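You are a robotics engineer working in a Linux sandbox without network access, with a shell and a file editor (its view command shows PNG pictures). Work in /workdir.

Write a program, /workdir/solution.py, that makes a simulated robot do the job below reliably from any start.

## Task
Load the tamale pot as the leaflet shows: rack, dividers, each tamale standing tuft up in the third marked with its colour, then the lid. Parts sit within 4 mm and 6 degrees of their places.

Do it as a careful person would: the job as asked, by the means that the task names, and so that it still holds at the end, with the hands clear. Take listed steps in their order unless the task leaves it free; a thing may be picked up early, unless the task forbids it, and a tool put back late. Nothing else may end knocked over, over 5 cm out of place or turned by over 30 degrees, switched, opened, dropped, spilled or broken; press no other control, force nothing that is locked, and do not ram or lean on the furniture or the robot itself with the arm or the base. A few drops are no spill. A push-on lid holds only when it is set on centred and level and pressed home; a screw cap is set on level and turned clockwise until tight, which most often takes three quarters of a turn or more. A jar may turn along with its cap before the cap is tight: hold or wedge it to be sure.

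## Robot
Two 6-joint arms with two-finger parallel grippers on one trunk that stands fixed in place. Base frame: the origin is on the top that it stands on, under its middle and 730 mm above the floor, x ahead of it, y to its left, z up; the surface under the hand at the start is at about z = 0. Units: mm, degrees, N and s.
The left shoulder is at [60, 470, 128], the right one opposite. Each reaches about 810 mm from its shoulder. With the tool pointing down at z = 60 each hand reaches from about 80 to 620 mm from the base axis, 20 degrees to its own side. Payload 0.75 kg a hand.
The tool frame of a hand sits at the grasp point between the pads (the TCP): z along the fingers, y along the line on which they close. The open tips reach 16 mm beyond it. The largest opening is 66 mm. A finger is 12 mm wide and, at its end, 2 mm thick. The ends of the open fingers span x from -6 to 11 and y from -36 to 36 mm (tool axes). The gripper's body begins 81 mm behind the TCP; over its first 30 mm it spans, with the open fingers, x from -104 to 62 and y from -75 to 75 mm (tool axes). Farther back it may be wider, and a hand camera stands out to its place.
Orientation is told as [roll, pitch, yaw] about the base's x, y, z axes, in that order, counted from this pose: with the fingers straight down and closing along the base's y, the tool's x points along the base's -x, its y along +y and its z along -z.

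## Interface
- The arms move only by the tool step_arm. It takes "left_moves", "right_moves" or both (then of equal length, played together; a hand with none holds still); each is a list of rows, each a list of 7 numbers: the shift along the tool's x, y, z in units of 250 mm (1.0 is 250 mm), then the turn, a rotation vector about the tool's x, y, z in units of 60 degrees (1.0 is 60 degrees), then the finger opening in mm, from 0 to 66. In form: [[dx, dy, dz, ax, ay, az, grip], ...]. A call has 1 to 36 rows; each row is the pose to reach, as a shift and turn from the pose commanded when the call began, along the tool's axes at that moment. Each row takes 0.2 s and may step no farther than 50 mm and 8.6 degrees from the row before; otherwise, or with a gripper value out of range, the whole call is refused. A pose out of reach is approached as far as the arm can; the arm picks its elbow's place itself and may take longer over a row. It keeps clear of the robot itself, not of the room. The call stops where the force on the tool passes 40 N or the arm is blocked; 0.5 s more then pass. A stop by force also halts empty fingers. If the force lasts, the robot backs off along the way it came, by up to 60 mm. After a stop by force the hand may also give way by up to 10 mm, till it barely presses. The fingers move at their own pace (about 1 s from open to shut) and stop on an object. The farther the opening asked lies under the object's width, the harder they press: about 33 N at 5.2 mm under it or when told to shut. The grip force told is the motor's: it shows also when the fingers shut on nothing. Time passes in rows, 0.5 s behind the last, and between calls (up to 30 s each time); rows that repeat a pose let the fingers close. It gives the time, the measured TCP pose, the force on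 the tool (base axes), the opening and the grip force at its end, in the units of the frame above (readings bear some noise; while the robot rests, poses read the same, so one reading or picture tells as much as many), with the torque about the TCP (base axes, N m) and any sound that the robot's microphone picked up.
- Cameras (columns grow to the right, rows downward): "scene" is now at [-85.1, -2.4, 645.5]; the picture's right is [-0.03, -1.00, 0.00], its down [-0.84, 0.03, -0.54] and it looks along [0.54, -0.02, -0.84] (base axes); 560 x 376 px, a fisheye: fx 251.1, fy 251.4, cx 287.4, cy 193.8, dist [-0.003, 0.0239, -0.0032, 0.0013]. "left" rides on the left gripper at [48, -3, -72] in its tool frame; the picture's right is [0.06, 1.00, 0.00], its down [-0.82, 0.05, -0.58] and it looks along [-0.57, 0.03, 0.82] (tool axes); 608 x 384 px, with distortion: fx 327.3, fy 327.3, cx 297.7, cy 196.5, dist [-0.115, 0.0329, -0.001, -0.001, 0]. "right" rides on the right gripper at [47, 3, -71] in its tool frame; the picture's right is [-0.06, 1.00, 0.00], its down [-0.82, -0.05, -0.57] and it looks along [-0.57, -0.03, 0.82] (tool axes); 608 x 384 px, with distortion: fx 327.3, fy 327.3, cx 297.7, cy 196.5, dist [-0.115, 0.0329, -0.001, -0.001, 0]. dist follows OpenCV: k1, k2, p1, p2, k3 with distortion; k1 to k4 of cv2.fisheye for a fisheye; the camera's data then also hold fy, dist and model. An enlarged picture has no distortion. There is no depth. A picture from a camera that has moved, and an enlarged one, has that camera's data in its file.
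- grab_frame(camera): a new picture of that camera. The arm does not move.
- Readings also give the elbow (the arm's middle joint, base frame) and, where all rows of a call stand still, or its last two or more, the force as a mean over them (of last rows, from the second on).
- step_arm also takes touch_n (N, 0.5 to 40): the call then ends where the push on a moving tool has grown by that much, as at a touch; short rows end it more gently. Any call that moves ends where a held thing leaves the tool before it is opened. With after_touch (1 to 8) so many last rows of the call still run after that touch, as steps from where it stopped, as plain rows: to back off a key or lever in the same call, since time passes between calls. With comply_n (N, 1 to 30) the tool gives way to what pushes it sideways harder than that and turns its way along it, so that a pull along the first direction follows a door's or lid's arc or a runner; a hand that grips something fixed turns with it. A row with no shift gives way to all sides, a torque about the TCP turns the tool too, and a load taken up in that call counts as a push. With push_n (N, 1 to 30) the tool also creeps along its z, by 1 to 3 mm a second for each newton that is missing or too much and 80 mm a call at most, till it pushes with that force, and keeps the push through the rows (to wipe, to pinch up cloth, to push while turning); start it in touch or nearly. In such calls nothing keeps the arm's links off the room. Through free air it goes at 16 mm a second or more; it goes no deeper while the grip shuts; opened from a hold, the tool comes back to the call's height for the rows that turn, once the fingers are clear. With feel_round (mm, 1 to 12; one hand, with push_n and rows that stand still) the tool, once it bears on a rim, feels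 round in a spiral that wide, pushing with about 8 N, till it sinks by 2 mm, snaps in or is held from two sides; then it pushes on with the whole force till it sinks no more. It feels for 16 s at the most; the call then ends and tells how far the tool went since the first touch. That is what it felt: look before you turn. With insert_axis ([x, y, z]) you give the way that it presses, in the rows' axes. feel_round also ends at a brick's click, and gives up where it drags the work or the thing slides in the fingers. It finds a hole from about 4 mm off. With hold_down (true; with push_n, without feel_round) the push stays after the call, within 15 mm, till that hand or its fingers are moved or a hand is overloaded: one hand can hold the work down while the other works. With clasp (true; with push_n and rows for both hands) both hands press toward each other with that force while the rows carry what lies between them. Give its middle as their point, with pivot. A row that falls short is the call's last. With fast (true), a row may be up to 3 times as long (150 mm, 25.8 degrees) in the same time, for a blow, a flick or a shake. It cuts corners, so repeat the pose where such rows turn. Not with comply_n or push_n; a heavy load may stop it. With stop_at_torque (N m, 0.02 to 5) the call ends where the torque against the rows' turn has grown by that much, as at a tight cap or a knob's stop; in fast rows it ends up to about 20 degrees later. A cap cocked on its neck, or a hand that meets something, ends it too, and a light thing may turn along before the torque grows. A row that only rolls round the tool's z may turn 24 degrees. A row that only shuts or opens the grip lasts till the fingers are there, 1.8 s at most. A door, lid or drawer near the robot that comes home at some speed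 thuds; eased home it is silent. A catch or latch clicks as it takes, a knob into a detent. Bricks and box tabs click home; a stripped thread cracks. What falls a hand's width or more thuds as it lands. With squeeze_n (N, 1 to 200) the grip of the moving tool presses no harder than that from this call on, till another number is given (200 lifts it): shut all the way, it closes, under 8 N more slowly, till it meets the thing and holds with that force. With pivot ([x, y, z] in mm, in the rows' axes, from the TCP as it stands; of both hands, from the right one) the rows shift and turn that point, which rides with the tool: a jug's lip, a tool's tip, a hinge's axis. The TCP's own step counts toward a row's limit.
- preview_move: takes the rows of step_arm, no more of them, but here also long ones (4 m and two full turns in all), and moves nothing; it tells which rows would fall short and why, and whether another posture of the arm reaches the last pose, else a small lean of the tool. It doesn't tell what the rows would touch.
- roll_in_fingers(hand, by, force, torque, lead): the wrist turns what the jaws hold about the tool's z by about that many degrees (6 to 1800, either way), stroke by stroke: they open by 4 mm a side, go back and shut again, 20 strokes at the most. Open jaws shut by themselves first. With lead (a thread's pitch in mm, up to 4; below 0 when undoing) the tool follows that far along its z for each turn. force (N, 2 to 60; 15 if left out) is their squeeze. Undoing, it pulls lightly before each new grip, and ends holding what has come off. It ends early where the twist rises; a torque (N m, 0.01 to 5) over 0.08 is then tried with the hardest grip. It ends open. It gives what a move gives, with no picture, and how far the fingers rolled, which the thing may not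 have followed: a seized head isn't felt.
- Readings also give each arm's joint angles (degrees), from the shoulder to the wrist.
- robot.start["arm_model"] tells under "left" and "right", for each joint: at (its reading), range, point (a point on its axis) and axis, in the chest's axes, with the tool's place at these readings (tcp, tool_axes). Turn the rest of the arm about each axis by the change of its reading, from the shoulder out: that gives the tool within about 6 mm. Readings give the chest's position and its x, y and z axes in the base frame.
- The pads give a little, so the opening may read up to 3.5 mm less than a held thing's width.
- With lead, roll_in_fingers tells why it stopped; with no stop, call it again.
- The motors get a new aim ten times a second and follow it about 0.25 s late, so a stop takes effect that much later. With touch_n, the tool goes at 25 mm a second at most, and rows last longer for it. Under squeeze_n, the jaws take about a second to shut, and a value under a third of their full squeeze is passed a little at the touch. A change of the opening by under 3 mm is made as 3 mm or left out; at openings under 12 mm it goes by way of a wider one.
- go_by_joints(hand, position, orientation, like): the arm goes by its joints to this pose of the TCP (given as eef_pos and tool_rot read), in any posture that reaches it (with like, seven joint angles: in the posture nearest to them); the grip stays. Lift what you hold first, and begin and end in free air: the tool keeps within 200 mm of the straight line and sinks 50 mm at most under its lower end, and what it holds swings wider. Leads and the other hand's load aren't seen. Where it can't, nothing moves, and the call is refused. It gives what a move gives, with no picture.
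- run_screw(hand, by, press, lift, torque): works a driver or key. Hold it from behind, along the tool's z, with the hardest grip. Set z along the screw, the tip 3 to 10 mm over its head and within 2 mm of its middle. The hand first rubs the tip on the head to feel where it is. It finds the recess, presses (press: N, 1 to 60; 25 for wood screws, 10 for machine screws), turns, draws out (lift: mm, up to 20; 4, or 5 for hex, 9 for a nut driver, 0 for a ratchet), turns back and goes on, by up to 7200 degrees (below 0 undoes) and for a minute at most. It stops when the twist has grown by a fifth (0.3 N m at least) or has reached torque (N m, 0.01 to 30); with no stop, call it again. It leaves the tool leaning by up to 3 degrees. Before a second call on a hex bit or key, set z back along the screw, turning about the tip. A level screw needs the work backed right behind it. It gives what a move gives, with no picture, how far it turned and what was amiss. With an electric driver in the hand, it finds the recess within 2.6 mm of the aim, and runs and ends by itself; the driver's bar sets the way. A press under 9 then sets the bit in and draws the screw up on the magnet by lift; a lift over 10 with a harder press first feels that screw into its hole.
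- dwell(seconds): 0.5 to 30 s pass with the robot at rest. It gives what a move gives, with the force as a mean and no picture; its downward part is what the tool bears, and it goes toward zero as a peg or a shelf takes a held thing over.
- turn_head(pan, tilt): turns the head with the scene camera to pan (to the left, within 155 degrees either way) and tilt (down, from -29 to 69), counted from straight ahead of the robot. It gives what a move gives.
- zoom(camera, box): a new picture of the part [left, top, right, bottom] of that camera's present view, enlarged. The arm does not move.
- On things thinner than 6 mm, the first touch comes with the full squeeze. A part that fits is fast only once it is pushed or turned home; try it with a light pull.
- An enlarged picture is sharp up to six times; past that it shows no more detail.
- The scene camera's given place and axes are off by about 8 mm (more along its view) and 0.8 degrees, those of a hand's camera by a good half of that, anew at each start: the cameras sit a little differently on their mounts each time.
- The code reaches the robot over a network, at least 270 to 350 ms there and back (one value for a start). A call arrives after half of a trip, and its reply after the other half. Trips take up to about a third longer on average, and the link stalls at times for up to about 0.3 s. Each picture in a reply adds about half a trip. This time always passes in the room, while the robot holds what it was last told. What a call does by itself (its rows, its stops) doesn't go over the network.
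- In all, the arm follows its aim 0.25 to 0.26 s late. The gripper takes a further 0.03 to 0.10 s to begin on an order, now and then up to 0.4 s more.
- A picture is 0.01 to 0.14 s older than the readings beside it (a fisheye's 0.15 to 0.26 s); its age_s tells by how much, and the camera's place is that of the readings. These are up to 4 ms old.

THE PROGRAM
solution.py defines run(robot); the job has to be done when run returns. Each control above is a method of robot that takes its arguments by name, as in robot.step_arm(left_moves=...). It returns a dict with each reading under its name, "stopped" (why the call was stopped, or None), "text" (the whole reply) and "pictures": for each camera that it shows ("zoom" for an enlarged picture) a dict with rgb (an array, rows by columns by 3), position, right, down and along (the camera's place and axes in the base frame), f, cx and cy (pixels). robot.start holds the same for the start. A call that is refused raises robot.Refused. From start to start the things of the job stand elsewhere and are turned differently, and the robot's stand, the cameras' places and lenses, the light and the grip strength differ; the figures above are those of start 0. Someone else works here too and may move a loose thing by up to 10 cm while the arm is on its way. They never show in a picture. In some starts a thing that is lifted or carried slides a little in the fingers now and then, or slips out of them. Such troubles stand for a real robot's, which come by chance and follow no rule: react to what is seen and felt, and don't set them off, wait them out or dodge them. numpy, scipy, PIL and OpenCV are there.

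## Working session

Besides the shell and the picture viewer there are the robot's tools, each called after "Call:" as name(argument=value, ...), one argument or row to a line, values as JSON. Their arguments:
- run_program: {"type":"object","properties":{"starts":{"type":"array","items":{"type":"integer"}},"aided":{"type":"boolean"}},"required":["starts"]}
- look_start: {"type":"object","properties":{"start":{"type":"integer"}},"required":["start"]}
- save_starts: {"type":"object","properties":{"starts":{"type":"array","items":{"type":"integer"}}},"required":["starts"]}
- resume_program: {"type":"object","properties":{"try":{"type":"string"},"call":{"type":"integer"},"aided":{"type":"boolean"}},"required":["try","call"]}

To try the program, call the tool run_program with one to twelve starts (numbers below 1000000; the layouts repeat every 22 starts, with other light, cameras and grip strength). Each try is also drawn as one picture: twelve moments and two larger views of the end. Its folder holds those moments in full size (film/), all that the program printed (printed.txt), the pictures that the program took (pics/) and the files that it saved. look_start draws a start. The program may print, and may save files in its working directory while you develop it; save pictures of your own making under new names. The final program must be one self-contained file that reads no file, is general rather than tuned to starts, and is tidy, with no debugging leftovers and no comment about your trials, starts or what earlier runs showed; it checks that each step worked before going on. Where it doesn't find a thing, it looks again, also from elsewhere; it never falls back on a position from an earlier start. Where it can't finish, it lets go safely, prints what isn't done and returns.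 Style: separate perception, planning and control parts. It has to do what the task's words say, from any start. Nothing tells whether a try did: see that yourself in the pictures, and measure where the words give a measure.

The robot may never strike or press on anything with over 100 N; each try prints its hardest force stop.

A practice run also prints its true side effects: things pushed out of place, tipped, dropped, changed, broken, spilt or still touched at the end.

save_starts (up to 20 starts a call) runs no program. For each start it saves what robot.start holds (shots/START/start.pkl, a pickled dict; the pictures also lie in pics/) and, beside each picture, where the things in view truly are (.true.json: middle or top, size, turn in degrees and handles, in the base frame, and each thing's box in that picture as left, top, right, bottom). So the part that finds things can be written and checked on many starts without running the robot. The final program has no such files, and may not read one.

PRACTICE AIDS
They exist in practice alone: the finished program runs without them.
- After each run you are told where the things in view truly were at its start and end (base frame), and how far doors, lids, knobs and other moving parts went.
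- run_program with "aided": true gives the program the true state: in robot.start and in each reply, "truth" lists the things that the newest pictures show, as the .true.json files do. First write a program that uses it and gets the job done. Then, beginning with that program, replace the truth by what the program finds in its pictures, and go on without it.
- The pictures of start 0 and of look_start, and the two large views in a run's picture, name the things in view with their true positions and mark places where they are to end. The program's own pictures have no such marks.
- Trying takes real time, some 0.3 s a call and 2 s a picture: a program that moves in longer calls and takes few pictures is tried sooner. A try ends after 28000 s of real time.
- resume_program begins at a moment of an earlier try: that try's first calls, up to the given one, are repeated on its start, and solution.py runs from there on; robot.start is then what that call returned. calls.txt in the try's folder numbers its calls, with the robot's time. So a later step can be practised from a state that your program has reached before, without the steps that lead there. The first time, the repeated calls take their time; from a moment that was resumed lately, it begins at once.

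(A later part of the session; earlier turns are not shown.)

```bash
cd /workdir && cat src/45_plan.py src/60_ctrl.py src/70_rig.py
```

```text
# ======================================================================================
# Planning: grasps and ways
# ======================================================================================

STAND_OFF = 70.0     # from this far back along the fingers the hand comes in, and there it goes back to
WIDE, NARROW, SNUG = 24.0, 14.0, 9.0    # how much wider than a part the fingers open, by the room there is
EASY, FAIR = 6.5, 10.0    # a transfer that costs less ends the search for one of its kind, or of any kind


def raised(poses, height):
    return shift(0, 0, height) @ poses


def backed(poses, distance):
    return poses @ shift(0, 0, -np.asarray(distance, float))


def hover_height(world, pose):
    """How far above a resting pose a part hangs clear of the pot's rim or of the table."""
    rim = place_of(world.pot)[2] + POT_HEIGHT
    return np.where(world.in_pot(pose), np.maximum(rim + 10 - place_of(pose)[..., 2], 25), 35.0)


def strain(solids, chain, tools, rise, opening):
    """How hard it is for an arm to come to each tool pose and to leave it; infinite if it cannot."""
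    ways = np.stack([tools, raised(tools, 0.12 * rise), raised(tools, 0.3 * rise), raised(tools, rise),
                     backed(tools, 0.3 * STAND_OFF), backed(tools, STAND_OFF)], 1)
    joints = chain.joints(ways)
    slack = chain.slack(joints).min(1)
    able = (slack > 0) & (np.ptp(joints, axis=1).max(-1) < 70)
    costs = np.full(len(tools), np.inf)
    if able.any():
        gap = arm_clearance(solids, chain, joints[able].reshape(-1, 6), opening).reshape(able.sum(), -1).min(1)
        twist = ((joints[able, 0][:, [3, 5]] / [100, 140]) ** 2).sum(-1)
        costs[able] = np.where(gap > -1.5, 25 / (np.maximum(gap, -1.5) + 4) + 4 / (slack[able] + 2) + twist, np.inf)
    return costs


def easiest(solids, world, chain, poses, grasps, opening, slope):
    """For each grasp, the least strain with the part in any of the poses, and which pose that is."""
    tools = poses[:, None] @ grasps
    slopes = np.abs(tools[..., 2, 1])
    level = slopes < slopes.min() + slope
    rise = np.broadcast_to(hover_height(world, poses)[:, None], level.shape)
    costs = np.full(level.shape, np.inf)
    costs[level] = strain(solids, chain, tools[level], rise[level], opening) + 4 * (slopes[level] - slopes.min())
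    for failed in world.failed:
        near, alike = norm(place_of(tools - failed)) < 20, norm((tools - failed)[..., :3, 2]) < 0.2
        costs += near * (2 + 18 * alike)
    return costs.min(0), costs.argmin(0)


@dataclass
class Transfer:
    """One arm takes a part at `source` with a grasp and sets it down at `target`."""
    cost: float
    hand: str
    part: Part
    shape: Shape
    opening: float
    grasp: np.ndarray
    source: np.ndarray
    target: np.ndarray
    seat: Seat = None


def plan_transfer(world, chains, part, shape, targets, spare):
    """The easiest way to bring a part to one of the target poses, or None."""
    sources, targets = part.pose @ shape.alike, (targets[:, None] @ shape.alike).reshape(-1, 4, 4)
    opening, best = shape.width + (SNUG if world.in_pot(part.pose) else spare), None
    for hand, chain in chains.items() if len(targets) else ():
        taking, source = easiest(world.solids(), world, chain, sources, shape.grasps, opening, shape.slope)
        able = np.isfinite(taking)
        if able.any():
            grasps = shape.grasps[able]
            leaving, target = easiest(world.solids(part), world, chain, targets, grasps, shape.width + SNUG, 0.12)
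            costs = taking[able] + leaving + 2 * (spare < WIDE)
            k = costs.argmin()
            if costs[k] < (best.cost if best else np.inf):
                best = Transfer(costs[k], hand, part, shape, opening, grasps[k], sources[source[able][k]], targets[target[k]])
    return best


def roomiest(world, chains, part, places, most):
    """Of places for the middle of a part, a few that have room round them and are easy to reach."""
    solids = [solid for solid in world.solids(part) if solid.bounds[1][2] > BOARD_TOP + 1]
    solids += [solid for chain in chains.values() for solid in keep_outs(chain)]
    room = np.min([solid.distance(places * [1, 1, 0] + 25 * UP) for solid in solids], 0)
    reach = np.min([np.abs(norm(places - chain.shoulder) - 330) for chain in chains.values()], 0)
    merit = np.minimum(room, 110) - 0.1 * reach - 0.05 * norm(places - place_of(part.pose))
    merit[(room < 50) | world.in_pot(shift(places))] = -np.inf
    chosen = []
    while len(chosen) < most and np.isfinite(merit.max(initial=-np.inf)):
        chosen.append(places[merit.argmax()])
        merit[norm(places - chosen[-1]) < 70] = -np.inf
    return np.reshape(chosen, (-1, 3))


def free_spots(world, chains, part):
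    """Level places on the board or the table where a tamale can be set down."""
    places = grid(np.arange(130, 480, 20), np.arange(-480, 481, 20), [0])
    places = places[(np.abs(beyond_board(world.board, places)) > 35) & (np.abs(places[:, 1] - part.pose[1, 3]) < 280)]
    places[:, 2] = ground(world.board, places)
    return shift(roomiest(world, chains, part, places, 5))


def pull_targets(world, chains, part):
    """Poses with more room to which a lying tamale can be pulled in a straight line."""
    middle, spheres = apply(part.pose, TAMALE_HEIGHT / 2 * UP), part.shape.balls
    steps = polar(*grid([60, 100], np.arange(0, 360, 20)).T)
    swept = apply(shift(np.linspace(0, 1, 12)[:, None, None] * steps + 6 * UP) @ part.pose, spheres[:, :3])
    gaps = clearance(world.solids(part), swept.reshape(-1, len(spheres), 3), spheres[:, 3]).reshape(12, -1)
    ends = (middle + steps)[gaps.min(0) > min(gaps[0, 0], 3) - 1]
    ends = ends[(np.abs(ends[:, 1]) < 520) & (ends[:, 0] > 0) & (ground(world.board, ends) == ground(world.board, middle))]
    return shift(roomiest(world, chains, part, ends, 3) - middle) @ part.pose


def loadings(world, chains, parts, spare):
    """Transfers that bring one of the parts straight into its seat."""
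    for part, seat in itertools.product(parts, world.open_seats):
        if part.name == seat.name and not part.lies:
            plan = plan_transfer(world, chains, part, part.shape, (world.pot @ seat.pose)[None], spare)
            if plan:
                yield replace(plan, seat=seat)


def detours(world, chains, parts, spare):
    """Transfers that stand a tamale up, lay it down handier, or pull it into the open."""
    laid = turn("z", np.arange(90, 271, 30)) @ shift(-TAMALE_HEIGHT / 2, 0, TAMALE_RADIUS) @ turn("y", 90)
    for part in parts:
        spots = free_spots(world, chains, part)
        kinds = [(part.shape, spots, 0)]
        if part.lies:
            kinds.append((BY_THE_BODY, (spots[:3, None] @ laid).reshape(-1, 4, 4), 3))
            kinds += [(BY_THE_TUFT, pull_targets(world, chains, part), 2)] * (not world.in_pot(part.pose))
        for shape, targets, extra in kinds:
            plan = plan_transfer(world, chains, part, shape, targets, spare)
            if plan:
                yield replace(plan, cost=plan.cost + extra)


def cheapest(plans, enough):
    best = None
    for plan in plans:
        if best is None or plan.cost < best.cost:
            best = plan
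        if best.cost < enough:
            break
    return best


def best_transfer(world, chains):
    """What is best moved next, or None. What has gone astray in the pot comes first."""
    kinds = {seat.kind for seat in world.open_seats}
    parts = [part for part in world.loose if world.in_pot(part.pose)] or [part for part in world.loose if part.kind in kinds]
    parts.sort(key=lambda part: (part.lies, -norm(place_of(part.pose) - place_of(world.pot)) * (part.kind == "divider")))
    tamales = [part for part in parts if part.kind == "tamale"]
    searches = (cheapest(search(world, chains, some, spare), enough)
                for search, some, enough in ((loadings, parts, EASY), (detours, tamales, FAIR)) for spare in (WIDE, NARROW))
    return cheapest(filter(None, searches), FAIR)


def straight_way(chain, first, last):
    """Joint angles that take the tool straight from one pose to another."""
    step = to_step(inv(first) @ last)
    return chain.joints(blend(first, last, np.linspace(0, 1, 3 + int(max(norm(step[:3]) / 6, norm(step[3:]) / 2)))))


def arched_way(chain, first, last, arch, upward):
    """Joint angles between two postures, the shoulder leaning back by `arch` in the middle.

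    `upward`, a direction in the tool frame, is kept from swaying on the way.
    """
    shares = np.linspace(0, 1, 4 + int(np.abs(last - first).max() / 2.5 + arch))[:, None]
    line = first + shares * (last - first)
    _, wrist, tool = chain.links(line)
    arched = chain.links(line - arch * np.sin(np.pi * shares) * [0, 1, 0, 0, 0, 0])[1]
    sway = np.zeros((len(line), 3))
    if upward is not None:
        now = tool[:, :3, :3] @ upward
        wanted = unit(now[0] + shares * (now[-1] - now[0]))
        sway = unit(np.cross(now, wanted)) * np.degrees(np.arccos(np.clip((now * wanted).sum(-1), -1, 1)))[:, None]
    return chain.joints(from_step(np.hstack([arched, sway])) @ shift(-wrist) @ tool)


def plan_way(solids, chain, joints, goal, opening, part=None, grasp=None):
    """Legs of joint angles to a tool pose: straight up, across and straight down, as far as needed."""
    load = part and balls(apply(inv(grasp), part.shape.balls[:, :3]), part.shape.balls[:, 3])
    upward = grasp[2, :3] if part and not part.lies else None

    def gaps(way):
        able = chain.slack(way).min() > min(chain.slack(way[[0, -1]]).min(), 0) - 3 and np.abs(np.diff(way, axis=0)).max() < 15
        return arm_clearance(solids, chain, way, opening, load) if able else np.full(len(way), -np.inf)

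    def columns(pose):
        found = []
        for height in (0, 30, 60, 95, 130, 170):
            way = straight_way(chain, pose, raised(pose, height))
            room = gaps(way)
            if height and (room.min() < min(room[0], 2) - 2 or not np.isfinite(room[0]) or chain.slack(way[-1]) < 0):
                break
            found.append((height, way, room[-1]))
        return found

    options = sorted(itertools.product(columns(chain.pose(joints)), columns(goal), (0, 10, 20, 35)),
                     key=lambda option: option[0][0] + option[1][0] + 5 * option[2] + 30 * bool(option[0][0]) + 30 * bool(option[1][0]))
    tried = {}
    for margin, at_ends in ((24, 18), (18, 9), (9, 5), (3, 1)):
        for index, ((up, rise, first_room), (down, fall, last_room), arch) in enumerate(options):
            if min(first_room, last_room) < at_ends:
                continue
            if index not in tried:
                across = arched_way(chain, rise[-1], fall[-1], arch, upward)
                tried[index] = across, gaps(across)
            across, room = tried[index]
            tcp = place_of(chain.pose(across))
            needed = np.minimum(at_ends - 1 + 0.1 * np.minimum(norm(tcp - tcp[0]), norm(tcp - tcp[-1])), margin)
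            if (room > needed).all():
                return [rise] * bool(up) + [across] + [fall[::-1]] * bool(down)
    return None


def next_transfer(world, chains):
    """The best transfer for which there is a way to carry the part, or None."""
    for _ in range(6):
        plan = best_transfer(world, chains)
        if plan is None or plan.shape is BY_THE_TUFT:
            return plan
        chain = chains[plan.hand]
        first, last = (raised(pose, hover_height(world, pose)) @ plan.grasp for pose in (plan.source, plan.target))
        if plan_way(world.solids(plan.part), chain, chain.joints(first), last, plan.shape.width, plan.part, plan.grasp):
            return plan
        world.failed.append(plan.source @ plan.grasp)
    return None


# ======================================================================================
# Control
# ======================================================================================

FAST, SLOW = 220.0, 70.0    # mm a second


def read_pose(readings, hand):
    angles = Rotation.from_euler("xyz", readings[f"{hand}_tool_rot"], degrees=True)
    return make_pose(angles.as_matrix() @ FINGERS_DOWN, readings[f"{hand}_eef_pos"])


class Arm:
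    """Moves one arm along true joint angles, making up for reading errors, sag and friction."""

    # How far each joint's aim has to lead it. The rows: always, for each 300 mm that the elbow
    # stands out from the shoulder, and for each 300 mm that the tool stands out from the wrist.
    SAG = np.array([[0, -0.57, -0.44, 0, -0.03, 0], [0, -0.8, 0, 0, 0, 0], [0, 0, -0.29, 0, -0.22, 0]])
    FRICTION = np.array([[0.17, 0.51, 0.42, 0.19, 0.24, 0.18], [0, 0.48, 0, 0, 0, 0], [0, 0, 0, 0, 0, 0]])

    def __init__(self, robot, name, calibration):
        self.robot, self.name, self.calibration = robot, name, calibration
        self.read_chain = calibration.chains[name]
        self.bias = np.zeros(6)
        self.note(robot.start)
        self.lose_aim()
        self.opening = self.width
        self.part, self.grasp = None, np.eye(4)

    def note(self, readings):
        self.read = self.read_chain.joints(read_pose(readings, self.name))
        self.width, self.force = readings[f"{self.name}_grip_width"], np.array(readings[f"{self.name}_wrist_force"])

    @property
    def chain(self):
        return self.calibration.true_chain(self.name)

    @property
    def joints(self):
        return self.read + self.chain.offsets

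    @property
    def pose(self):
        return self.chain.pose(self.joints)

    @property
    def held_pose(self):
        return self.pose @ inv(self.grasp)

    def leads(self, joints, ways):
        """How far the aim has to lead the joints when they turn these ways (-1, 0 or 1)."""
        elbow, wrist, tool = self.read_chain.links(joints)
        out = unit((wrist - self.read_chain.shoulder) * [1, 1, 0]) / 300
        spans = (elbow - self.read_chain.shoulder, place_of(tool) - wrist)
        levers = np.stack([np.ones(out.shape[:-1]), *((span * out).sum(-1) for span in spans)], -1)
        return levers @ self.SAG + ways * (levers @ self.FRICTION) + self.bias

    def lose_aim(self):
        """Rows count from the robot's own aim. Where that is not known, reckon it from the readings."""
        self.aim, self.anchored = self.read_chain.pose(self.read + self.leads(self.read, 0)), False

    def anchor(self):
        """Give the robot an aim outright, at the place where the arm is. The tool has to be free."""
        self.lose_aim()
        angles = Rotation.from_matrix(self.aim[:3, :3] @ FINGERS_DOWN).as_euler("xyz", degrees=True)
        with contextlib.suppress(self.robot.Refused):
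            self.note(self.robot.go_by_joints(hand=self.name, position=place_of(self.aim).tolist(), orientation=angles.tolist(),
                                              like=np.insert(self.read, 2, 0.0).tolist()))
            self.anchored = True

    def send(self, aims, **options):
        for first in range(0, len(aims), 36):
            some = aims[first:first + 36]
            rows = [[*step, self.opening] for step in (to_step(inv(self.aim) @ some) / np.repeat([250, 60], 3)).tolist()]
            try:
                readings = self.robot.step_arm(**{f"{self.name}_moves": rows}, **options)
            except self.robot.Refused as refusal:
                raise Trouble(f"the {self.name} arm refused a move: {refusal}") from refusal
            self.note(readings)
            self.aim = some[-1]
            if readings["stopped"] or "out of reach" in readings["text"]:
                self.lose_aim()
                raise Trouble(f"the {self.name} arm did not get through: {readings['stopped'] or 'out of reach'}")

    def follow(self, path, speed, free=True):
        """Pass through a dense list of joint angles, at up to `speed` mm a second, easing in and out.

        A move that is `free` of any touch shows how far the leads are off.
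        """
        goals, ways = [self.read], [np.zeros(6)]
        for joints in path - self.chain.offsets:
            moves = np.abs(joints - goals[-1]) > 0.06
            ways.append(np.where(moves, np.sign(joints - goals[-1]), ways[-1]))
            goals.append(np.where(moves, joints, goals[-1]))
        aims = goals + self.leads(np.array(goals), np.array(ways))
        aims[0] = self.read_chain.joints(self.aim)
        poses = self.read_chain.pose(aims)
        steps = to_step(inv(poses[:-1]) @ poses[1:])
        rows = np.max([norm(steps[:, :3]) / (0.2 * speed), norm(steps[:, 3:]) / 7.5, np.abs(np.diff(aims, axis=0)).max(1) / 9], 0)
        gone = np.concatenate([[0], np.cumsum(rows + 1e-6)])
        count = int(np.ceil(gone[-1] + 1.5)) if gone[-1] > 1 else 1
        pace = np.minimum(np.minimum(np.arange(1, count + 1), np.arange(count, 0, -1)) / 2.2, 1)
        marks = gone[-1] * np.cumsum(pace) / pace.sum()
        self.send(self.read_chain.pose(np.column_stack([np.interp(marks, gone, column) for column in aims.T])))
        if free:
            self.bias += 0.2 * np.clip(goals[-1] - self.read, -0.5, 0.5) * np.abs(ways[-1])

    def straight(self, goal, speed, free=True):
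        self.follow(straight_way(self.chain, self.pose, goal)[1:], speed, free)

    def settle(self, goal, within):
        """Bring what the hand holds, or else the tool, to a pose. A degree counts as a millimetre."""
        for _ in range(4):
            if norm(to_step(inv(goal) @ self.held_pose) * [1, 1, 0.4, 1, 1, 1]) < within:
                break
            self.straight(goal @ self.grasp, SLOW)

    def grip(self, opening, **options):
        self.opening = float(np.clip(opening, 0, 66))
        self.send(np.array([self.aim] * 2), **options)


class Eyes:
    """Takes pictures and gives them their calibrated poses."""

    def __init__(self, robot, calibration):
        self.robot, self.calibration = robot, calibration
        self.scene = None

    def placed(self, view):
        view.pose = self.calibration.camera_pose(view.camera, view.told)
        return view

    def grab(self, camera):
        return self.placed(View(camera, self.robot.grab_frame(camera=camera)["pictures"][camera]))

    def overview(self, pan, tilt):
        self.robot.turn_head(pan=pan, tilt=tilt)
        self.scene = self.grab("scene")
        return self.scene

    def from_hand(self, arm):
        return self.without(arm, self.grab(arm.name))

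    def without(self, arm, view):
        """Leave out of a view what an arm covers."""
        for finger in finger_edges(arm.width, np.linspace(FINGERTIP, -55, 13)):
            view.hide(apply(arm.pose, finger.reshape(-1, 3)))
        if view.camera == "scene":
            view.paint(view.hidden, apply(arm.pose, GRIPPER_BALLS[:, :3]), GRIPPER_BALLS[:, 3] + 3, 1)
            view.paint(view.hidden, *forearm_balls(arm.chain, arm.joints), 1)
        return view

    def zoom(self, point, span):
        """An enlarged scene picture, about `span` mm wide at a point."""
        scene, point = self.placed(self.scene), np.asarray(point, float)
        half = min(span / 2 * scene.scale(point), scene.size.min() / 2 - 1)
        middle = np.clip(scene.project(point), half, scene.size - half)
        box = np.round([*(middle - half), *(middle + half)]).astype(int).tolist()
        return self.placed(View("scene", self.robot.zoom(camera="scene", box=box)["pictures"]["zoom"]))


class Rig:
    """The arms and the eyes, and what is known of the work place."""

    def __init__(self, robot):
        start = robot.start
        chains = {hand: Chain(start["arm_model"][hand], np.array(start["chest position"])) for hand in HANDS}
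        mounts = {hand: inv(read_pose(start, hand)) @ told_pose(start["pictures"][hand]) for hand in HANDS}
        self.calibration = Calibration(chains, mounts)
        self.arms = {hand: Arm(robot, hand, self.calibration) for hand in HANDS}
        self.eyes = Eyes(robot, self.calibration)
        self.world = World(robot_solids([chain.shoulder for chain in chains.values()]))

    @property
    def chains(self):
        return {hand: arm.chain for hand, arm in self.arms.items()}

    def way(self, arm, goal):
        return plan_way(self.world.solids(), arm.chain, arm.joints, goal, max(arm.width, arm.opening), arm.part, arm.grasp)

    def travel(self, arm, goal):
        if not arm.anchored:
            arm.anchor()
        legs = self.way(arm, goal)
        if legs is None:
            raise Trouble(f"the {arm.name} arm finds no free way")
        for leg in legs:
            arm.follow(leg[1:], FAST)

    def park(self, but=None):
        """Bring the hands high to the sides, out of each other's way and out of the picture."""
        for hand, arm in self.arms.items():
            goal = shift(300, HANDS[hand] * 560, 340) @ pointing(HANDS[hand] * 20, 10)
            if arm is not but and norm(place_of(arm.pose - goal)) > 60:
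                self.travel(arm, goal)

    def look(self, arm, point, heading, lean, spin, distance):
        """A picture of a point from a hand that stays above all things, or None where it cannot get."""
        side = HANDS[arm.name]
        tool = pointing(-side * heading, lean, -side * spin)
        goal = shift(point - apply(tool @ self.calibration.mount(arm.name), np.array([0, -0.3, 1]) * distance)) @ tool
        goal[2, 3] = max(goal[2, 3], 225)
        if arm.chain.slack(arm.chain.joints(goal)) < 0 or self.way(arm, goal) is None:
            return None
        self.park(but=arm)
        self.travel(arm, goal)
        return self.eyes.from_hand(arm)
```

```bash
cd /workdir && cat src/80_scout.py src/90_job.py dev/harness.py
```

```text
# ======================================================================================
# The job: finding out how things stand
# ======================================================================================

# Looks from a hand: heading, lean and spin of the tool, and the camera's distance.
MARK_LOOKS = ((60, 15, 0, 230), (60, 12, 65, 190), (60, 12, -65, 190), (85, 35, -20, 240), (35, 35, 20, 240),
              (60, 25, 0, 150), (60, 28, 100, 230), (60, 28, -100, 230))
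INSIDE_LOOKS = ((60, 10, 75, 170), (60, 28, 0, 170), (60, 10, -75, 170))
TILES = grid([90, 290, 490], [-390, -130, 130, 390], [40])    # the middles of enlarged pictures of the table
# How far a part may be from where it is thought to be, along and about its own axes.
AT_REST = {"rack": [4, 4, 3, 2, 2, 2], "divider": [1.5, 3, 2, 1.5, 0.3, 1], "lid": [4, 4, 2.5, 1, 1, 0.1],
           "tamale": [4, 4, 2, 0.5, 0.5, 0.1], "lying": [2.5, 4, 4, 4, 1.5, 0.1]}
IN_HAND = {"rack": [3, 3, 3, 4, 4, 2], "divider": [4, 1.5, 4, 1.5, 4, 1], "lid": [3, 3, 3, 4, 4, 0.1],
           "tamale": [3, 3, 3, 4, 4, 0.1]}
IN_SEAT = {"rack": [3, 3, 3, 3, 3, 2], "divider": [2, 3, 3, 3, 3, 2], "lid": [3, 3, 3, 3, 3, 0.1],
           "tamale": [3, 3, 2, 3, 3, 0.1]}


class Scout:
    """Looks at the work place and keeps the knowledge of it up to date."""

    def __init__(self, rig):
        self.rig, self.world, self.eyes, self.calibration = rig, rig.world, rig.eyes, rig.calibration

    def locate_pot(self):
        world = self.world
        orders = [dict(zip(COLOURS, (180, 60 * side, -60 * side))) for side in (1, -1)]
        for pan, tilt in ((0, 64), (0, 55), (25, 60), (-25, 60)):
            wide = self.eyes.overview(pan, tilt)
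            pot, world.thirds = find_pot(wide, (330, 0), 250, np.arange(0, 360, 10), orders)
            if pot is not None:
                view = self.eyes.zoom(apply(pot, MARK_LEVEL * UP), 270)
                fit = self.sight_pot(view, pot, 30)
                if fit:
                    break
        else:
            raise Trouble("the pot is not to be seen")
        self.calibration.first_pot = upright([*place_of(fit.pose)[:2], BOARD_TOP], yaw_of(fit.pose))
        self.calibration.add(view, fit)
        world.pot = self.calibration.pot
        world.board = find_board(self.eyes.placed(wide), world.pot)
        world.seats = leaflet_seats(world.thirds)

    def sight_pot(self, view, guess, radius):
        """The pot's fit in a view whose own pose is in doubt, or None."""
        if radius:
            guess = find_pot(view, place_of(guess), radius, yaw_of(guess) + np.arange(-12, 13, 3), [self.world.thirds])[0]
        fit = None if guess is None else fit_pot([view], guess, self.world.thirds, [20, 20, 20, 5, 5, 5], 8 if radius else 5)
        return fit if fit and fit.support > 30 else None

    def calibrate(self):
        """Look at the pot's marks with each hand from several postures. Gives the views."""
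        views = []
        for arm in self.rig.arms.values():
            seen = 0
            for look in MARK_LOOKS:
                view = self.rig.look(arm, apply(self.world.pot, MARK_LEVEL * UP), *look)
                fit = view and self.sight_pot(view, self.calibration.pot, 0 if seen else 60)
                if fit:
                    seen += 1
                    self.calibration.add(view, fit)
                    views.append(view)
            if seen < 4:
                raise Trouble(f"the {arm.name} hand does not see the pot's marks")
        self.world.pot = self.calibration.pot
        return views

    def track_pot(self, search=False):
        """Follow the pot if it has shifted, or with `search` if it stands elsewhere. Gives the view used."""
        world = self.world
        guess = world.pot
        if search:
            yaws = yaw_of(world.pot) + np.arange(-45, 46, 3)
            found = find_pot(self.eyes.zoom(apply(guess, MARK_LEVEL * UP), 460), place_of(guess), 130, yaws, [world.thirds])[0]
            guess = guess if found is None else found
        view = self.eyes.zoom(apply(guess, MARK_LEVEL * UP), 270)
        view.screens = [solid for part in world.parts if part.kind == "lid" for solid in part.solids]
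        fit = fit_pot([view], guess, world.thirds, [3, 3, 0.05, 0.01, 0.01, 2], 5)
        if fit.support > 25:
            world.move_pot(fit.pose)
        elif not search:
            return self.track_pot(search=True)
        return view

    # ---- outside the pot

    def survey(self, hand_views=()):
        """Find the parts that are not in the pot."""
        world = self.world
        self.rig.park()
        world.board = find_board(self.eyes.placed(self.eyes.scene), self.calibration.pot)
        world.loose = [part for part in world.loose if world.in_pot(part.pose)]
        tiles = [self.eyes.zoom(middle, 380) for middle in TILES]
        self.find_rack(tiles)
        self.find_lid(tiles)
        self.find_dividers(tiles)
        self.find_tamales(tiles)
        self.find_tamales(tiles + [self.eyes.placed(view) for view in hand_views])
        for hand, point in (("right", apply(shift(place_of(world.pot)), [140, -50, 40])), ("left", apply(shift(place_of(world.pot)), [140, 50, 40]))):
            if any(world.missing(f"{colour} tamale") for colour in COLOURS):
                views = [self.rig.look(self.rig.arms[hand], point, heading, 25, spin, 260) for heading, spin in ((35, 0), (60, 50))]
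                self.find_tamales(tiles + list(filter(None, views)))

    def confirm(self, kind, guess, spread, screens=()):
        """Enlarge the place of a likely part, and note the part if it is there."""
        part = Part(kind, guess)
        view = self.eyes.zoom(apply(guess, part.middle), 250)
        part.pose = fit_part([view], part, [guess], spread, 5, self.world.solids() + list(screens))
        if part.pose is not None and not self.world.in_pot(part.pose):
            self.world.loose.append(part)
            return True
        return False

    def find_rack(self, tiles):
        if self.world.missing("rack"):
            found = [find_rack(view, shift(*middle[:2], 6), 170, np.arange(0, 120, 4)) for view, middle in zip(tiles, TILES)]
            any(self.confirm("rack", pose, [6, 6, 5, 5, 5, 3]) for pose in ranked(found, 0.05)[:3])

    def find_lid(self, tiles):
        if self.world.missing("lid"):
            found = [find_lid(view, shift(*middle[:2], BOARD_TOP), 170) for view, middle in zip(tiles, TILES)]
            any(self.confirm("lid", pose, [8, 8, 3, 3, 3, 0.1]) for pose in ranked(found, 0.6)[:3])

    def find_dividers(self, tiles):
        world = self.world
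        if world.missing("divider"):
            found = [entry for view, middle in zip(tiles, TILES) for entry in find_dividers(view, world.board, middle, 190)]
            for pose in ranked(found, 0.7):
                new = all(norm(place_of(pose - part.pose)) > 40 for part in world.loose) and not world.in_pot(pose)
                if new and world.missing("divider") and self.confirm("divider", pose, [4, 4, 0.3, 2, 0.3, 1], [stand_solid(pose)]):
                    world.stands = [stand for stand in world.stands if norm(place_of(stand - pose)) > 30] + [world.loose[-1].pose]

    def find_tamales(self, views):
        world = self.world
        for colour in COLOURS:
            if world.missing(f"{colour} tamale"):
                known = [part.pose for part in world.parts if part.colour == colour]
                found = find_tamales(views, colour, world.pot, world.board, known, world.missing(f"{colour} tamale"))
                world.loose += [Part("tamale", pose, colour) for pose in found]

    # ---- inside the pot

    def inspect(self):
        """See what is in the pot and whether it sits right. What does not is counted as loose."""
        world = self.world
        self.rig.park()
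        world.loose = [part for part in world.loose if not world.in_pot(part.pose)]
        due = [seat for seat in world.seats if seat.part or seat in world.open_seats and seat.visits]
        scene = self.track_pot(search=True)
        if not due or due[-1].kind == "lid" and self.examine(due.pop(), [scene]):
            return
        looks = [self.rig.look(self.rig.arms["right"], apply(world.pot, 110 * UP), *look) for look in INSIDE_LOOKS]
        for seat in due[len(due) > 1:]:
            self.examine(seat, [scene, *filter(None, looks)])

    def examine(self, seat, views):
        """Note whether a part is in its seat or askew near it. Gives whether it was seen at all."""
        world, place = self.world, self.world.pot @ seat.pose
        part, seat.part = Part(seat.kind, place, seat.colour), None
        part.pose = fit_part(views, part, near_seat(views[0], seat.kind, place), IN_SEAT[seat.kind], 6, world.solids())
        if part.pose is None:
            return False
        distance, angle = off_seat(part, place)
        if distance < (4 if seat.visits < 2 else 6) and angle < 6:
            seat.part = part
        else:
            world.loose.append(part)
        return True


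# ======================================================================================
# The job: moving the parts
# ======================================================================================

# The stops on a part's way down into its seat: how far it is drawn in from the wall, and its height.
DESCENTS = {"rack": ((0, 125), (0, 107), (0, 93), (0, 76)), "divider": ((3, 124), (3, 104), (0, 90), (0, 74)),
            "tamale": ((0, 122), (0, 72), (0, 35)), "lid": ((0, 14),)}
ONTO_TABLE = ((0, 15),)
PRESS = 2.0    # how far below its resting place a part is aimed


class Handler:
    """Carries out transfers."""

    def __init__(self, rig, scout):
        self.rig, self.scout, self.world, self.eyes = rig, scout, rig.world, rig.eyes
        self.plan = self.seen_grasp = None

    def transfer(self, plan):
        self.plan, arm = plan, self.rig.arms[plan.hand]
        self.rig.park(but=arm)
        arm.opening = plan.opening
        self.rig.travel(arm, backed(plan.source @ plan.grasp, STAND_OFF))
        self.scout.track_pot()
        self.take(arm, plan)
        if plan.shape is BY_THE_TUFT:
            self.pull(arm, plan)
        else:
            arm.straight(raised(arm.pose, float(hover_height(self.world, plan.source))), SLOW)
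            self.put(arm, plan)
        self.release(arm)
        self.check(arm, plan)

    def take(self, arm, plan):
        """Close in on the part under the eye of the hand's camera, and grip it."""
        part, world, start = plan.part, self.world, arm.pose
        spread = IN_SEAT[part.kind] if world.in_pot(part.pose) else AT_REST["lying" if part.lies else part.kind]
        try:
            for distance in (0.4 * STAND_OFF, 0):
                seen = fit_part([self.eyes.from_hand(arm)], part, [plan.source], spread, 6, world.solids(part))
                if seen is None:
                    raise Trouble(f"the {part.name} is not where it was")
                plan.source = seen
                arm.straight(backed(seen @ plan.grasp, distance), SLOW)
            arm.settle(plan.source @ plan.grasp, 1.8)
            arm.grip(0, squeeze_n=plan.shape.squeeze)
            if not max(plan.shape.width - 7, 0.3) < arm.width < plan.shape.width + 5:
                raise Trouble(f"the fingers did not get hold of the {part.name}")
        except Trouble:
            world.failed.append(plan.source @ plan.grasp)
            arm.grip(plan.opening)
            arm.straight(start, SLOW)
            raise
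        world.loose.remove(part)
        arm.part, arm.grasp = part, inv(plan.source) @ arm.pose

    def holds(self, arm):
        return arm.width > max(self.plan.shape.width / 2 - 1, 0.3)

    def pull(self, arm, plan):
        tool = shift(place_of(plan.target @ plan.grasp - arm.pose) * [1, 1, 0]) @ arm.pose
        for goal in (raised(arm.pose, 6), raised(tool, 6), tool):
            arm.straight(goal, SLOW, free=False)

    def see_load(self, arm, views):
        """The grasp as the pictures show it."""
        part, pose = arm.part, arm.held_pose
        if not self.holds(arm):
            raise Trouble(f"the {part.name} has slipped out of the fingers")
        slides = shift(0, 0, PINCH) @ turn("y", [0, -12, 12, -24, 24]) @ shift(0, 0, -PINCH)
        guesses = [raised(arm.pose @ slide @ inv(arm.grasp), -drop) for drop in (0, 9) for slide in slides]
        seen = fit_part(views, part, guesses, IN_HAND[part.kind], 7, self.world.solids())
        return None if seen is None else inv(seen) @ arm.pose

    def measure_load(self, arm):
        """Measure how the part sits in the fingers, and note how the hand's camera alone sees it."""
        views = [self.eyes.without(arm, self.eyes.zoom(apply(arm.held_pose, 20 * UP), 270)), self.eyes.from_hand(arm)]
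        grasp = self.see_load(arm, views)
        if grasp is not None:
            arm.grasp = grasp
        self.seen_grasp = self.see_load(arm, views[1:])
        if grasp is None and self.seen_grasp is None:
            raise Trouble(f"the {arm.part.name} does not sit in the fingers as it should")
        if grasp is None:
            arm.grasp = self.seen_grasp

    def has_slid(self, arm):
        grasp = self.see_load(arm, [self.eyes.from_hand(arm)])
        if grasp is None or self.seen_grasp is None:
            return False
        slide = to_step(self.seen_grasp @ inv(grasp))
        return norm(slide[:3]) > 6 or norm(slide[3:5]) > 5

    def target(self, plan):
        """Where the part is to go, with the pot as it stands now."""
        if not plan.seat:
            return plan.target
        place = self.world.pot @ plan.seat.pose
        return min(place @ plan.shape.alike, key=lambda pose: norm(pose[:3, 0] - plan.target[:3, 0]))

    def put(self, arm, plan):
        """Bring the part over its place, measure it there and lower it; where it catches, begin anew."""
        world, part = self.world, plan.part
        hover = float(hover_height(world, plan.target)) + 5
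        for _ in range(4):
            above = raised(self.target(plan), hover)
            self.rig.travel(arm, self.showing(arm, above) @ arm.grasp)
            self.measure_load(arm)
            if part.kind == "divider":
                self.rig.travel(arm, above @ arm.grasp)
            if self.lower(arm, self.target(plan), DESCENTS[part.kind] if plan.seat else ONTO_TABLE):
                return
            arm.straight(raised(arm.pose, place_of(above - arm.held_pose)[2]), SLOW, free=False)
            self.scout.track_pot()
        raise Trouble(f"the {part.name} does not go into its place")

    def showing(self, arm, pose):
        """A pose near the given one in which the scene camera sees a divider's face."""
        if arm.part.kind != "divider" or abs(pose[0, 1]) > 0.5:
            return pose
        middle = shift(place_of(self.world.pot))
        return min(middle @ turn("z", [-60, 60]) @ inv(middle) @ pose,
                   key=lambda turned: np.abs(arm.chain.joints(turned @ arm.grasp)[3:]).sum())

    def lower(self, arm, target, stops):
        """Lower the part stop by stop. Gives whether it came down without catching or sliding."""
        inwards = unit(place_of(self.world.pot - target) * [1, 1, 0])
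        for inset, height in (*stops, (0, -PRESS)):
            goal = shift(inset * inwards + height * UP) @ target
            arm.straight(goal @ arm.grasp, SLOW, free=height > 0)
            lag = place_of(arm.held_pose)[2] - max(place_of(goal)[2], place_of(target)[2])
            if lag > 8 or lag > 4.5 and arm.force[2] > 7:
                return False
            if height > 0:
                arm.settle(goal, 1.5)
                if self.has_slid(arm):
                    return False
        return True

    def release(self, arm):
        """Open the fingers just enough, and back away along them."""
        part = arm.part
        arm.grip(arm.width + SNUG)
        part.pose, arm.part, arm.grasp = arm.held_pose, None, np.eye(4)
        self.world.loose.append(part)
        arm.straight(backed(arm.pose, 0.4 * STAND_OFF), SLOW, free=False)
        arm.opening = max(arm.opening, self.plan.opening)
        arm.straight(backed(arm.pose, 0.6 * STAND_OFF), FAST)

    def check(self, arm, plan):
        """See that the part has stayed where it was put."""
        world, part, place = self.world, plan.part, self.target(plan)
        spread = IN_SEAT[part.kind] if plan.seat else AT_REST["lying" if part.lies else part.kind]
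        guess = place if plan.shape is not BY_THE_TUFT else part.pose
        seen = fit_part([self.eyes.from_hand(arm)], part, [guess], spread, 6, world.solids(part))
        if seen is None:
            raise Trouble(f"the {part.name} is not seen where it was put")
        part.pose = seen
        if plan.seat:
            distance, angle = off_seat(part, place)
            if distance > 7 or angle > 7:
                raise Trouble(f"the {part.name} does not sit right")
            world.loose.remove(part)
            part.pose, plan.seat.part = blend(place, seen, [0.5])[0], part

    def let_go(self):
        """Empty the hand: what it still holds goes back to where it came from."""
        arm = self.plan and self.rig.arms[self.plan.hand]
        if not arm or not arm.part:
            return
        if not self.holds(arm):
            arm.part, arm.grasp = None, np.eye(4)
            return
        source = self.plan.source
        if self.plan.shape is not BY_THE_TUFT:
            self.rig.travel(arm, raised(source, float(hover_height(self.world, source))) @ arm.grasp)
            with contextlib.suppress(Trouble):
                self.measure_load(arm)
            for height in (25, 15, 5, -PRESS):
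                arm.straight(raised(source, height) @ arm.grasp, SLOW, free=False)
                if place_of(arm.held_pose - source)[2] > height + 6:
                    break
        self.release(arm)


class Job:
    """Takes the leaflet's steps in their order, and looks anew after each setback."""

    MOST_SETBACKS, MOST_TRANSFERS = 12, 60

    def __init__(self, robot):
        self.rig = Rig(robot)
        self.world, self.scout = self.rig.world, Scout(self.rig)
        self.handler = Handler(self.rig, self.scout)
        self.transfers = 0

    def begin(self):
        self.rig.park()
        self.scout.locate_pot()
        self.scout.survey(self.scout.calibrate())

    def resume(self):
        self.handler.let_go()
        self.scout.inspect()
        self.scout.survey()

    def load(self):
        """Fill the open seats. The contents are inspected before the lid goes on, and the lid after."""
        world = self.world
        while world.open_seats:
            plan = next_transfer(world, self.rig.chains)
            self.transfers += 1
            if plan is None or self.transfers > self.MOST_TRANSFERS:
                raise Trouble(f"no {world.open_seats[0].name} is within reach")
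            if plan.seat:
                plan.seat.visits += 1
            self.handler.transfer(plan)
            if plan.seat and all(seat.kind == "lid" for seat in world.open_seats):
                self.scout.inspect()

    def run(self):
        for _ in range(self.MOST_SETBACKS):
            try:
                (self.resume if self.world.parts else self.begin)()
                self.load()
                break
            except Trouble as trouble:
                print("Setback:", trouble)
        for step in (self.handler.let_go, self.rig.park):
            with contextlib.suppress(Trouble):
                step()
        left = [seat.name for seat in self.world.seats if not seat.part] if self.world.seats else ["everything"]
        print("Not done, not in place: " + ", ".join(left) if left else "Done: the pot is loaded and the lid is on.")


def run(robot):
    Job(robot).run()


# ---- development harness (not part of the final program) ----
import pickle, time, traceback, os, sys, builtins
LOG = dict(views=[], fits=[], moves=[], worlds=[])
np.set_printoptions(suppress=True, linewidth=220, precision=1)
_out = None
def dbg(*a):
    print(*a, file=_out, flush=True)
class Spy:
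    def __init__(self, robot):
        self._r = robot; self.start = robot.start; self.Refused = robot.Refused; self.truth = []; self.n = 0; self.clock = 0; self.last = robot.start
    def __getattr__(self, name):
        f = getattr(self._r, name)
        def call(**kw):
            self.n += 1
            try: r = f(**kw)
            except self.Refused as e:
                dbg('   [call %d %s refused: %s]' % (self.n, name, str(e)[:200])); raise
            if 'clock' in r: self.clock = r['clock']; self.last = r
            if r.get('pictures'):
                self.truth = r.get('truth') or []
                for k, p in r['pictures'].items():
                    q = dict(p); ok, q['rgb'] = cv2.imencode('.jpg', p['rgb'][..., ::-1], [cv2.IMWRITE_JPEG_QUALITY, 95, cv2.IMWRITE_JPEG_SAMPLING_FACTOR, cv2.IMWRITE_JPEG_SAMPLING_FACTOR_444])
                    LOG['views'].append(dict(n=self.n, camera=kw.get('camera'), kind=k, pic=q, truth=r.get('truth'), width={h: self.last[h + '_grip_width'] for h in ('left', 'right')}))
            if r.get('stopped'): dbg('   [call %d stopped: %s]' % (self.n, r['stopped']))
            for line in r['text'].split('\n'):
                if any(w in line for w in ('sound', 'heard', 'microphone', 'short')): dbg('   [call %d: %s]' % (self.n, line[:200]))
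            return r
        return call
POT_TRUE = upright([332, -2, 9], 0)
MID = dict(rack=54, divider=49, tamale=50, lid=21.5)
def vs_truth(rig, spy, part, pose):
    Q = POT_TRUE @ inv(rig.calibration.pot) @ pose; c = apply(Q, [0, 0, MID[part.kind]])
    T = [t for t in spy.truth if t['name'].endswith(part.kind) and (part.colour or '') in t['name']]
    if not T: return 'at %s no truth' % c
    t = min(T, key=lambda t: norm(c - t['centre']))
    yaw = '' if part.kind in ('tamale', 'lid') else ' dyaw %.1f' % wrap(yaw_of(Q) - t['yaw'] - (90 if part.kind == 'rack' else 0), 120 if part.kind == 'rack' else 180)
    return 'true %s err %s tilt %.1f/%s%s' % (np.array(t['centre']), c - t['centre'], tilt_of(Q), t['tilt'], yaw)
def wrap_method(cls, name, after=None, before=None):
    f = getattr(cls, name)
    def g(self, *a, **k):
        if before: before(self, *a, **k)
        r = f(self, *a, **k)
        if after: after(self, r, *a, **k)
        return r
    setattr(cls, name, g)
def plain(x):
    if isinstance(x, (list, tuple)): return type(x)(plain(y) for y in x)
    if isinstance(x, dict): return {k: plain(v) for k, v in x.items()}
    if isinstance(x, Seat): return dict(kind=x.kind, colour=x.colour, pose=x.pose, part=plain(x.part), visits=x.visits)
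    if hasattr(x, '__dict__'): return dict(_cls=type(x).__name__, **{k: plain(v) for k, v in x.__dict__.items()})
    return x
_run = run
def run(robot):
    global _out, fit_part, fit_pose, fit_pot
    _out = open('debug.txt', 'w'); spy = Spy(robot); LOG['start'] = {k: v for k, v in robot.start.items() if k != 'pictures'}
    J = []; LAST = []
    def at(): return '#%d %.0fs' % (spy.n, spy.clock)
    wrap_method(Rig, '__init__', lambda self, r, *a: J.append(self))
    def placed(self, view, *a):
        if not hasattr(view, 'index'): view.index = len(LOG['views']) - 1
        LOG['views'][view.index]['pose'] = view.pose
    wrap_method(Eyes, 'placed', placed)
    def hand(self, view, arm, *a): LOG['views'][view.index]['hidden'] = cv2.imencode('.png', view.hidden)[1]; LOG['views'][view.index]['tool'] = arm.pose
    wrap_method(Eyes, 'without', hand)
    old, old_pose, old_pot = fit_part, fit_pose, fit_pot
    def fit_pose(*a):
        LAST.append(old_pose(*a)); return LAST[-1]
    def fit_pot(views, guess, *a):
        f = old_pot(views, guess, *a)
        if sys._getframe(1).f_code.co_name != 'sight_pot': dbg(at(), '  pot v%d %d %.2f' % (views[0].index, f.support, f.share), to_step(inv(J[0].calibration.pot) @ f.pose)[[0, 1, 5]])
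        return f
    def fit_part(views, part, guesses, spread, rough, screens):
        LAST.clear(); used = []
        def gs():
            for g in guesses: used.append(g); yield g
        pose = old(views, part, gs(), spread, rough, screens); m = shift(0, 0, MID[part.kind]); guess = used[0]
        f = next((f for f in LAST if f.pose is pose), None) or max(LAST, key=lambda f: f.support * f.share)
        caller = sys._getframe(1).f_code.co_name
        if caller == 'see_load': caller = sys._getframe(2).f_code.co_name + str(len(views))
        LOG['fits'].append(dict(n=spy.n, views=[v.index for v in views], kind=part.kind, colour=part.colour, guess=guess, spread=spread, rough=rough, pose=f.pose, ok=pose is not None, share=f.share, support=f.support,
                                pot=J[0].calibration.pot, caller=caller, screens=[(s.pose.astype(np.float32), s.low, s.high, s.halves, s.outer, s.inner) for s in screens]))
        dbg(at(), '  fit%d' % (len(LOG['fits']) - 1), caller, part.name, '%s%d %.2f x%d' % ('' if pose is not None else 'NONE ', f.support, f.share, len(used)), 'd', to_step(inv(guess @ m) @ f.pose @ m), vs_truth(J[0], spy, part, f.pose))
        return pose
    def surveyed(self, r, *a, **k):
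        LOG['cal'] = plain(self.calibration); LOG['worlds'].append((spy.n, plain(self.world))); F = POT_TRUE @ inv(self.calibration.pot)
        dbg(at(), 'SURVEY', '; '.join('%s %s%s' % (p.name, np.round(apply(F @ p.pose, p.middle)).astype(int), ' lies' if tilt_of(p.pose) > 20 else '') for p in self.world.loose), 'MISSING', {s.name for s in self.world.seats if self.world.missing(s.name)} or '-')
    wrap_method(Scout, 'survey', surveyed)
    wrap_method(Scout, 'inspect', lambda self, r: dbg(at(), 'INSPECTED', ''.join('x' if s.part else '.' for s in self.world.seats), [p.name for p in self.world.loose if self.world.in_pot(p.pose)]))
    wrap_method(Handler, 'transfer', None, lambda self, plan: dbg(at(), 'TAKE', plan.part.name, plan.hand, 'PULL' if plan.shape is BY_THE_TUFT else '', 'cost %.1f lean %.0f' % (plan.cost, 180 - tilt_of(plan.grasp)), np.round(place_of(plan.source)), '->', np.round(place_of(plan.target))))
    wrap_method(Handler, 'lower', lambda self, r, *a: r or dbg(at(), 'RETRY'))
    wrap_method(Arm, 'grip', lambda self, r, *a, **k: dbg(at(), '  grip', '%.0f' % a[0], k, 'width', self.width, 'force', spy.last[self.name + '_grasp_force']))
    wrap_method(Arm, 'straight', lambda self, r, goal, *a, **k: dbg(at(), '    straight z %.0f' % goal[2, 3], 'miss', place_of(self.pose - goal), to_step(self.pose @ inv(goal))[3:], 'w', self.width, 'F', self.force))
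    wrap_method(Arm, 'follow', lambda self, r, path, speed, free=True: LOG['moves'].append(dict(n=spy.n, hand=self.name, path=(path - self.chain.offsets)[[0, max(len(path) - 2, 0), -1]], aim=self.read_chain.joints(self.aim), read=self.read, bias=self.bias.copy(), free=free, load=self.part and self.part.kind, force=self.force)))
    wrap_method(Rig, 'travel', lambda self, r, arm, goal, *a, **k: dbg(at(), '    travel', arm.name, np.round(place_of(goal)), 'miss', place_of(arm.pose - goal), 'w', arm.width))
    real = builtins.print
    def echo(*a, **k):
        if 'file' not in k: real(at(), '!!', *a, file=_out, flush=True)
        real(*a, **k)
    globals()['print'] = echo
    try:
        (work if 'work' in globals() else _run)(spy)
    except Exception:
        dbg(traceback.format_exc()); real(traceback.format_exc()[-600:])
    finally:
        dbg(at(), 'end')
        with open('log.pkl', 'wb') as f: pickle.dump(LOG, f)
```

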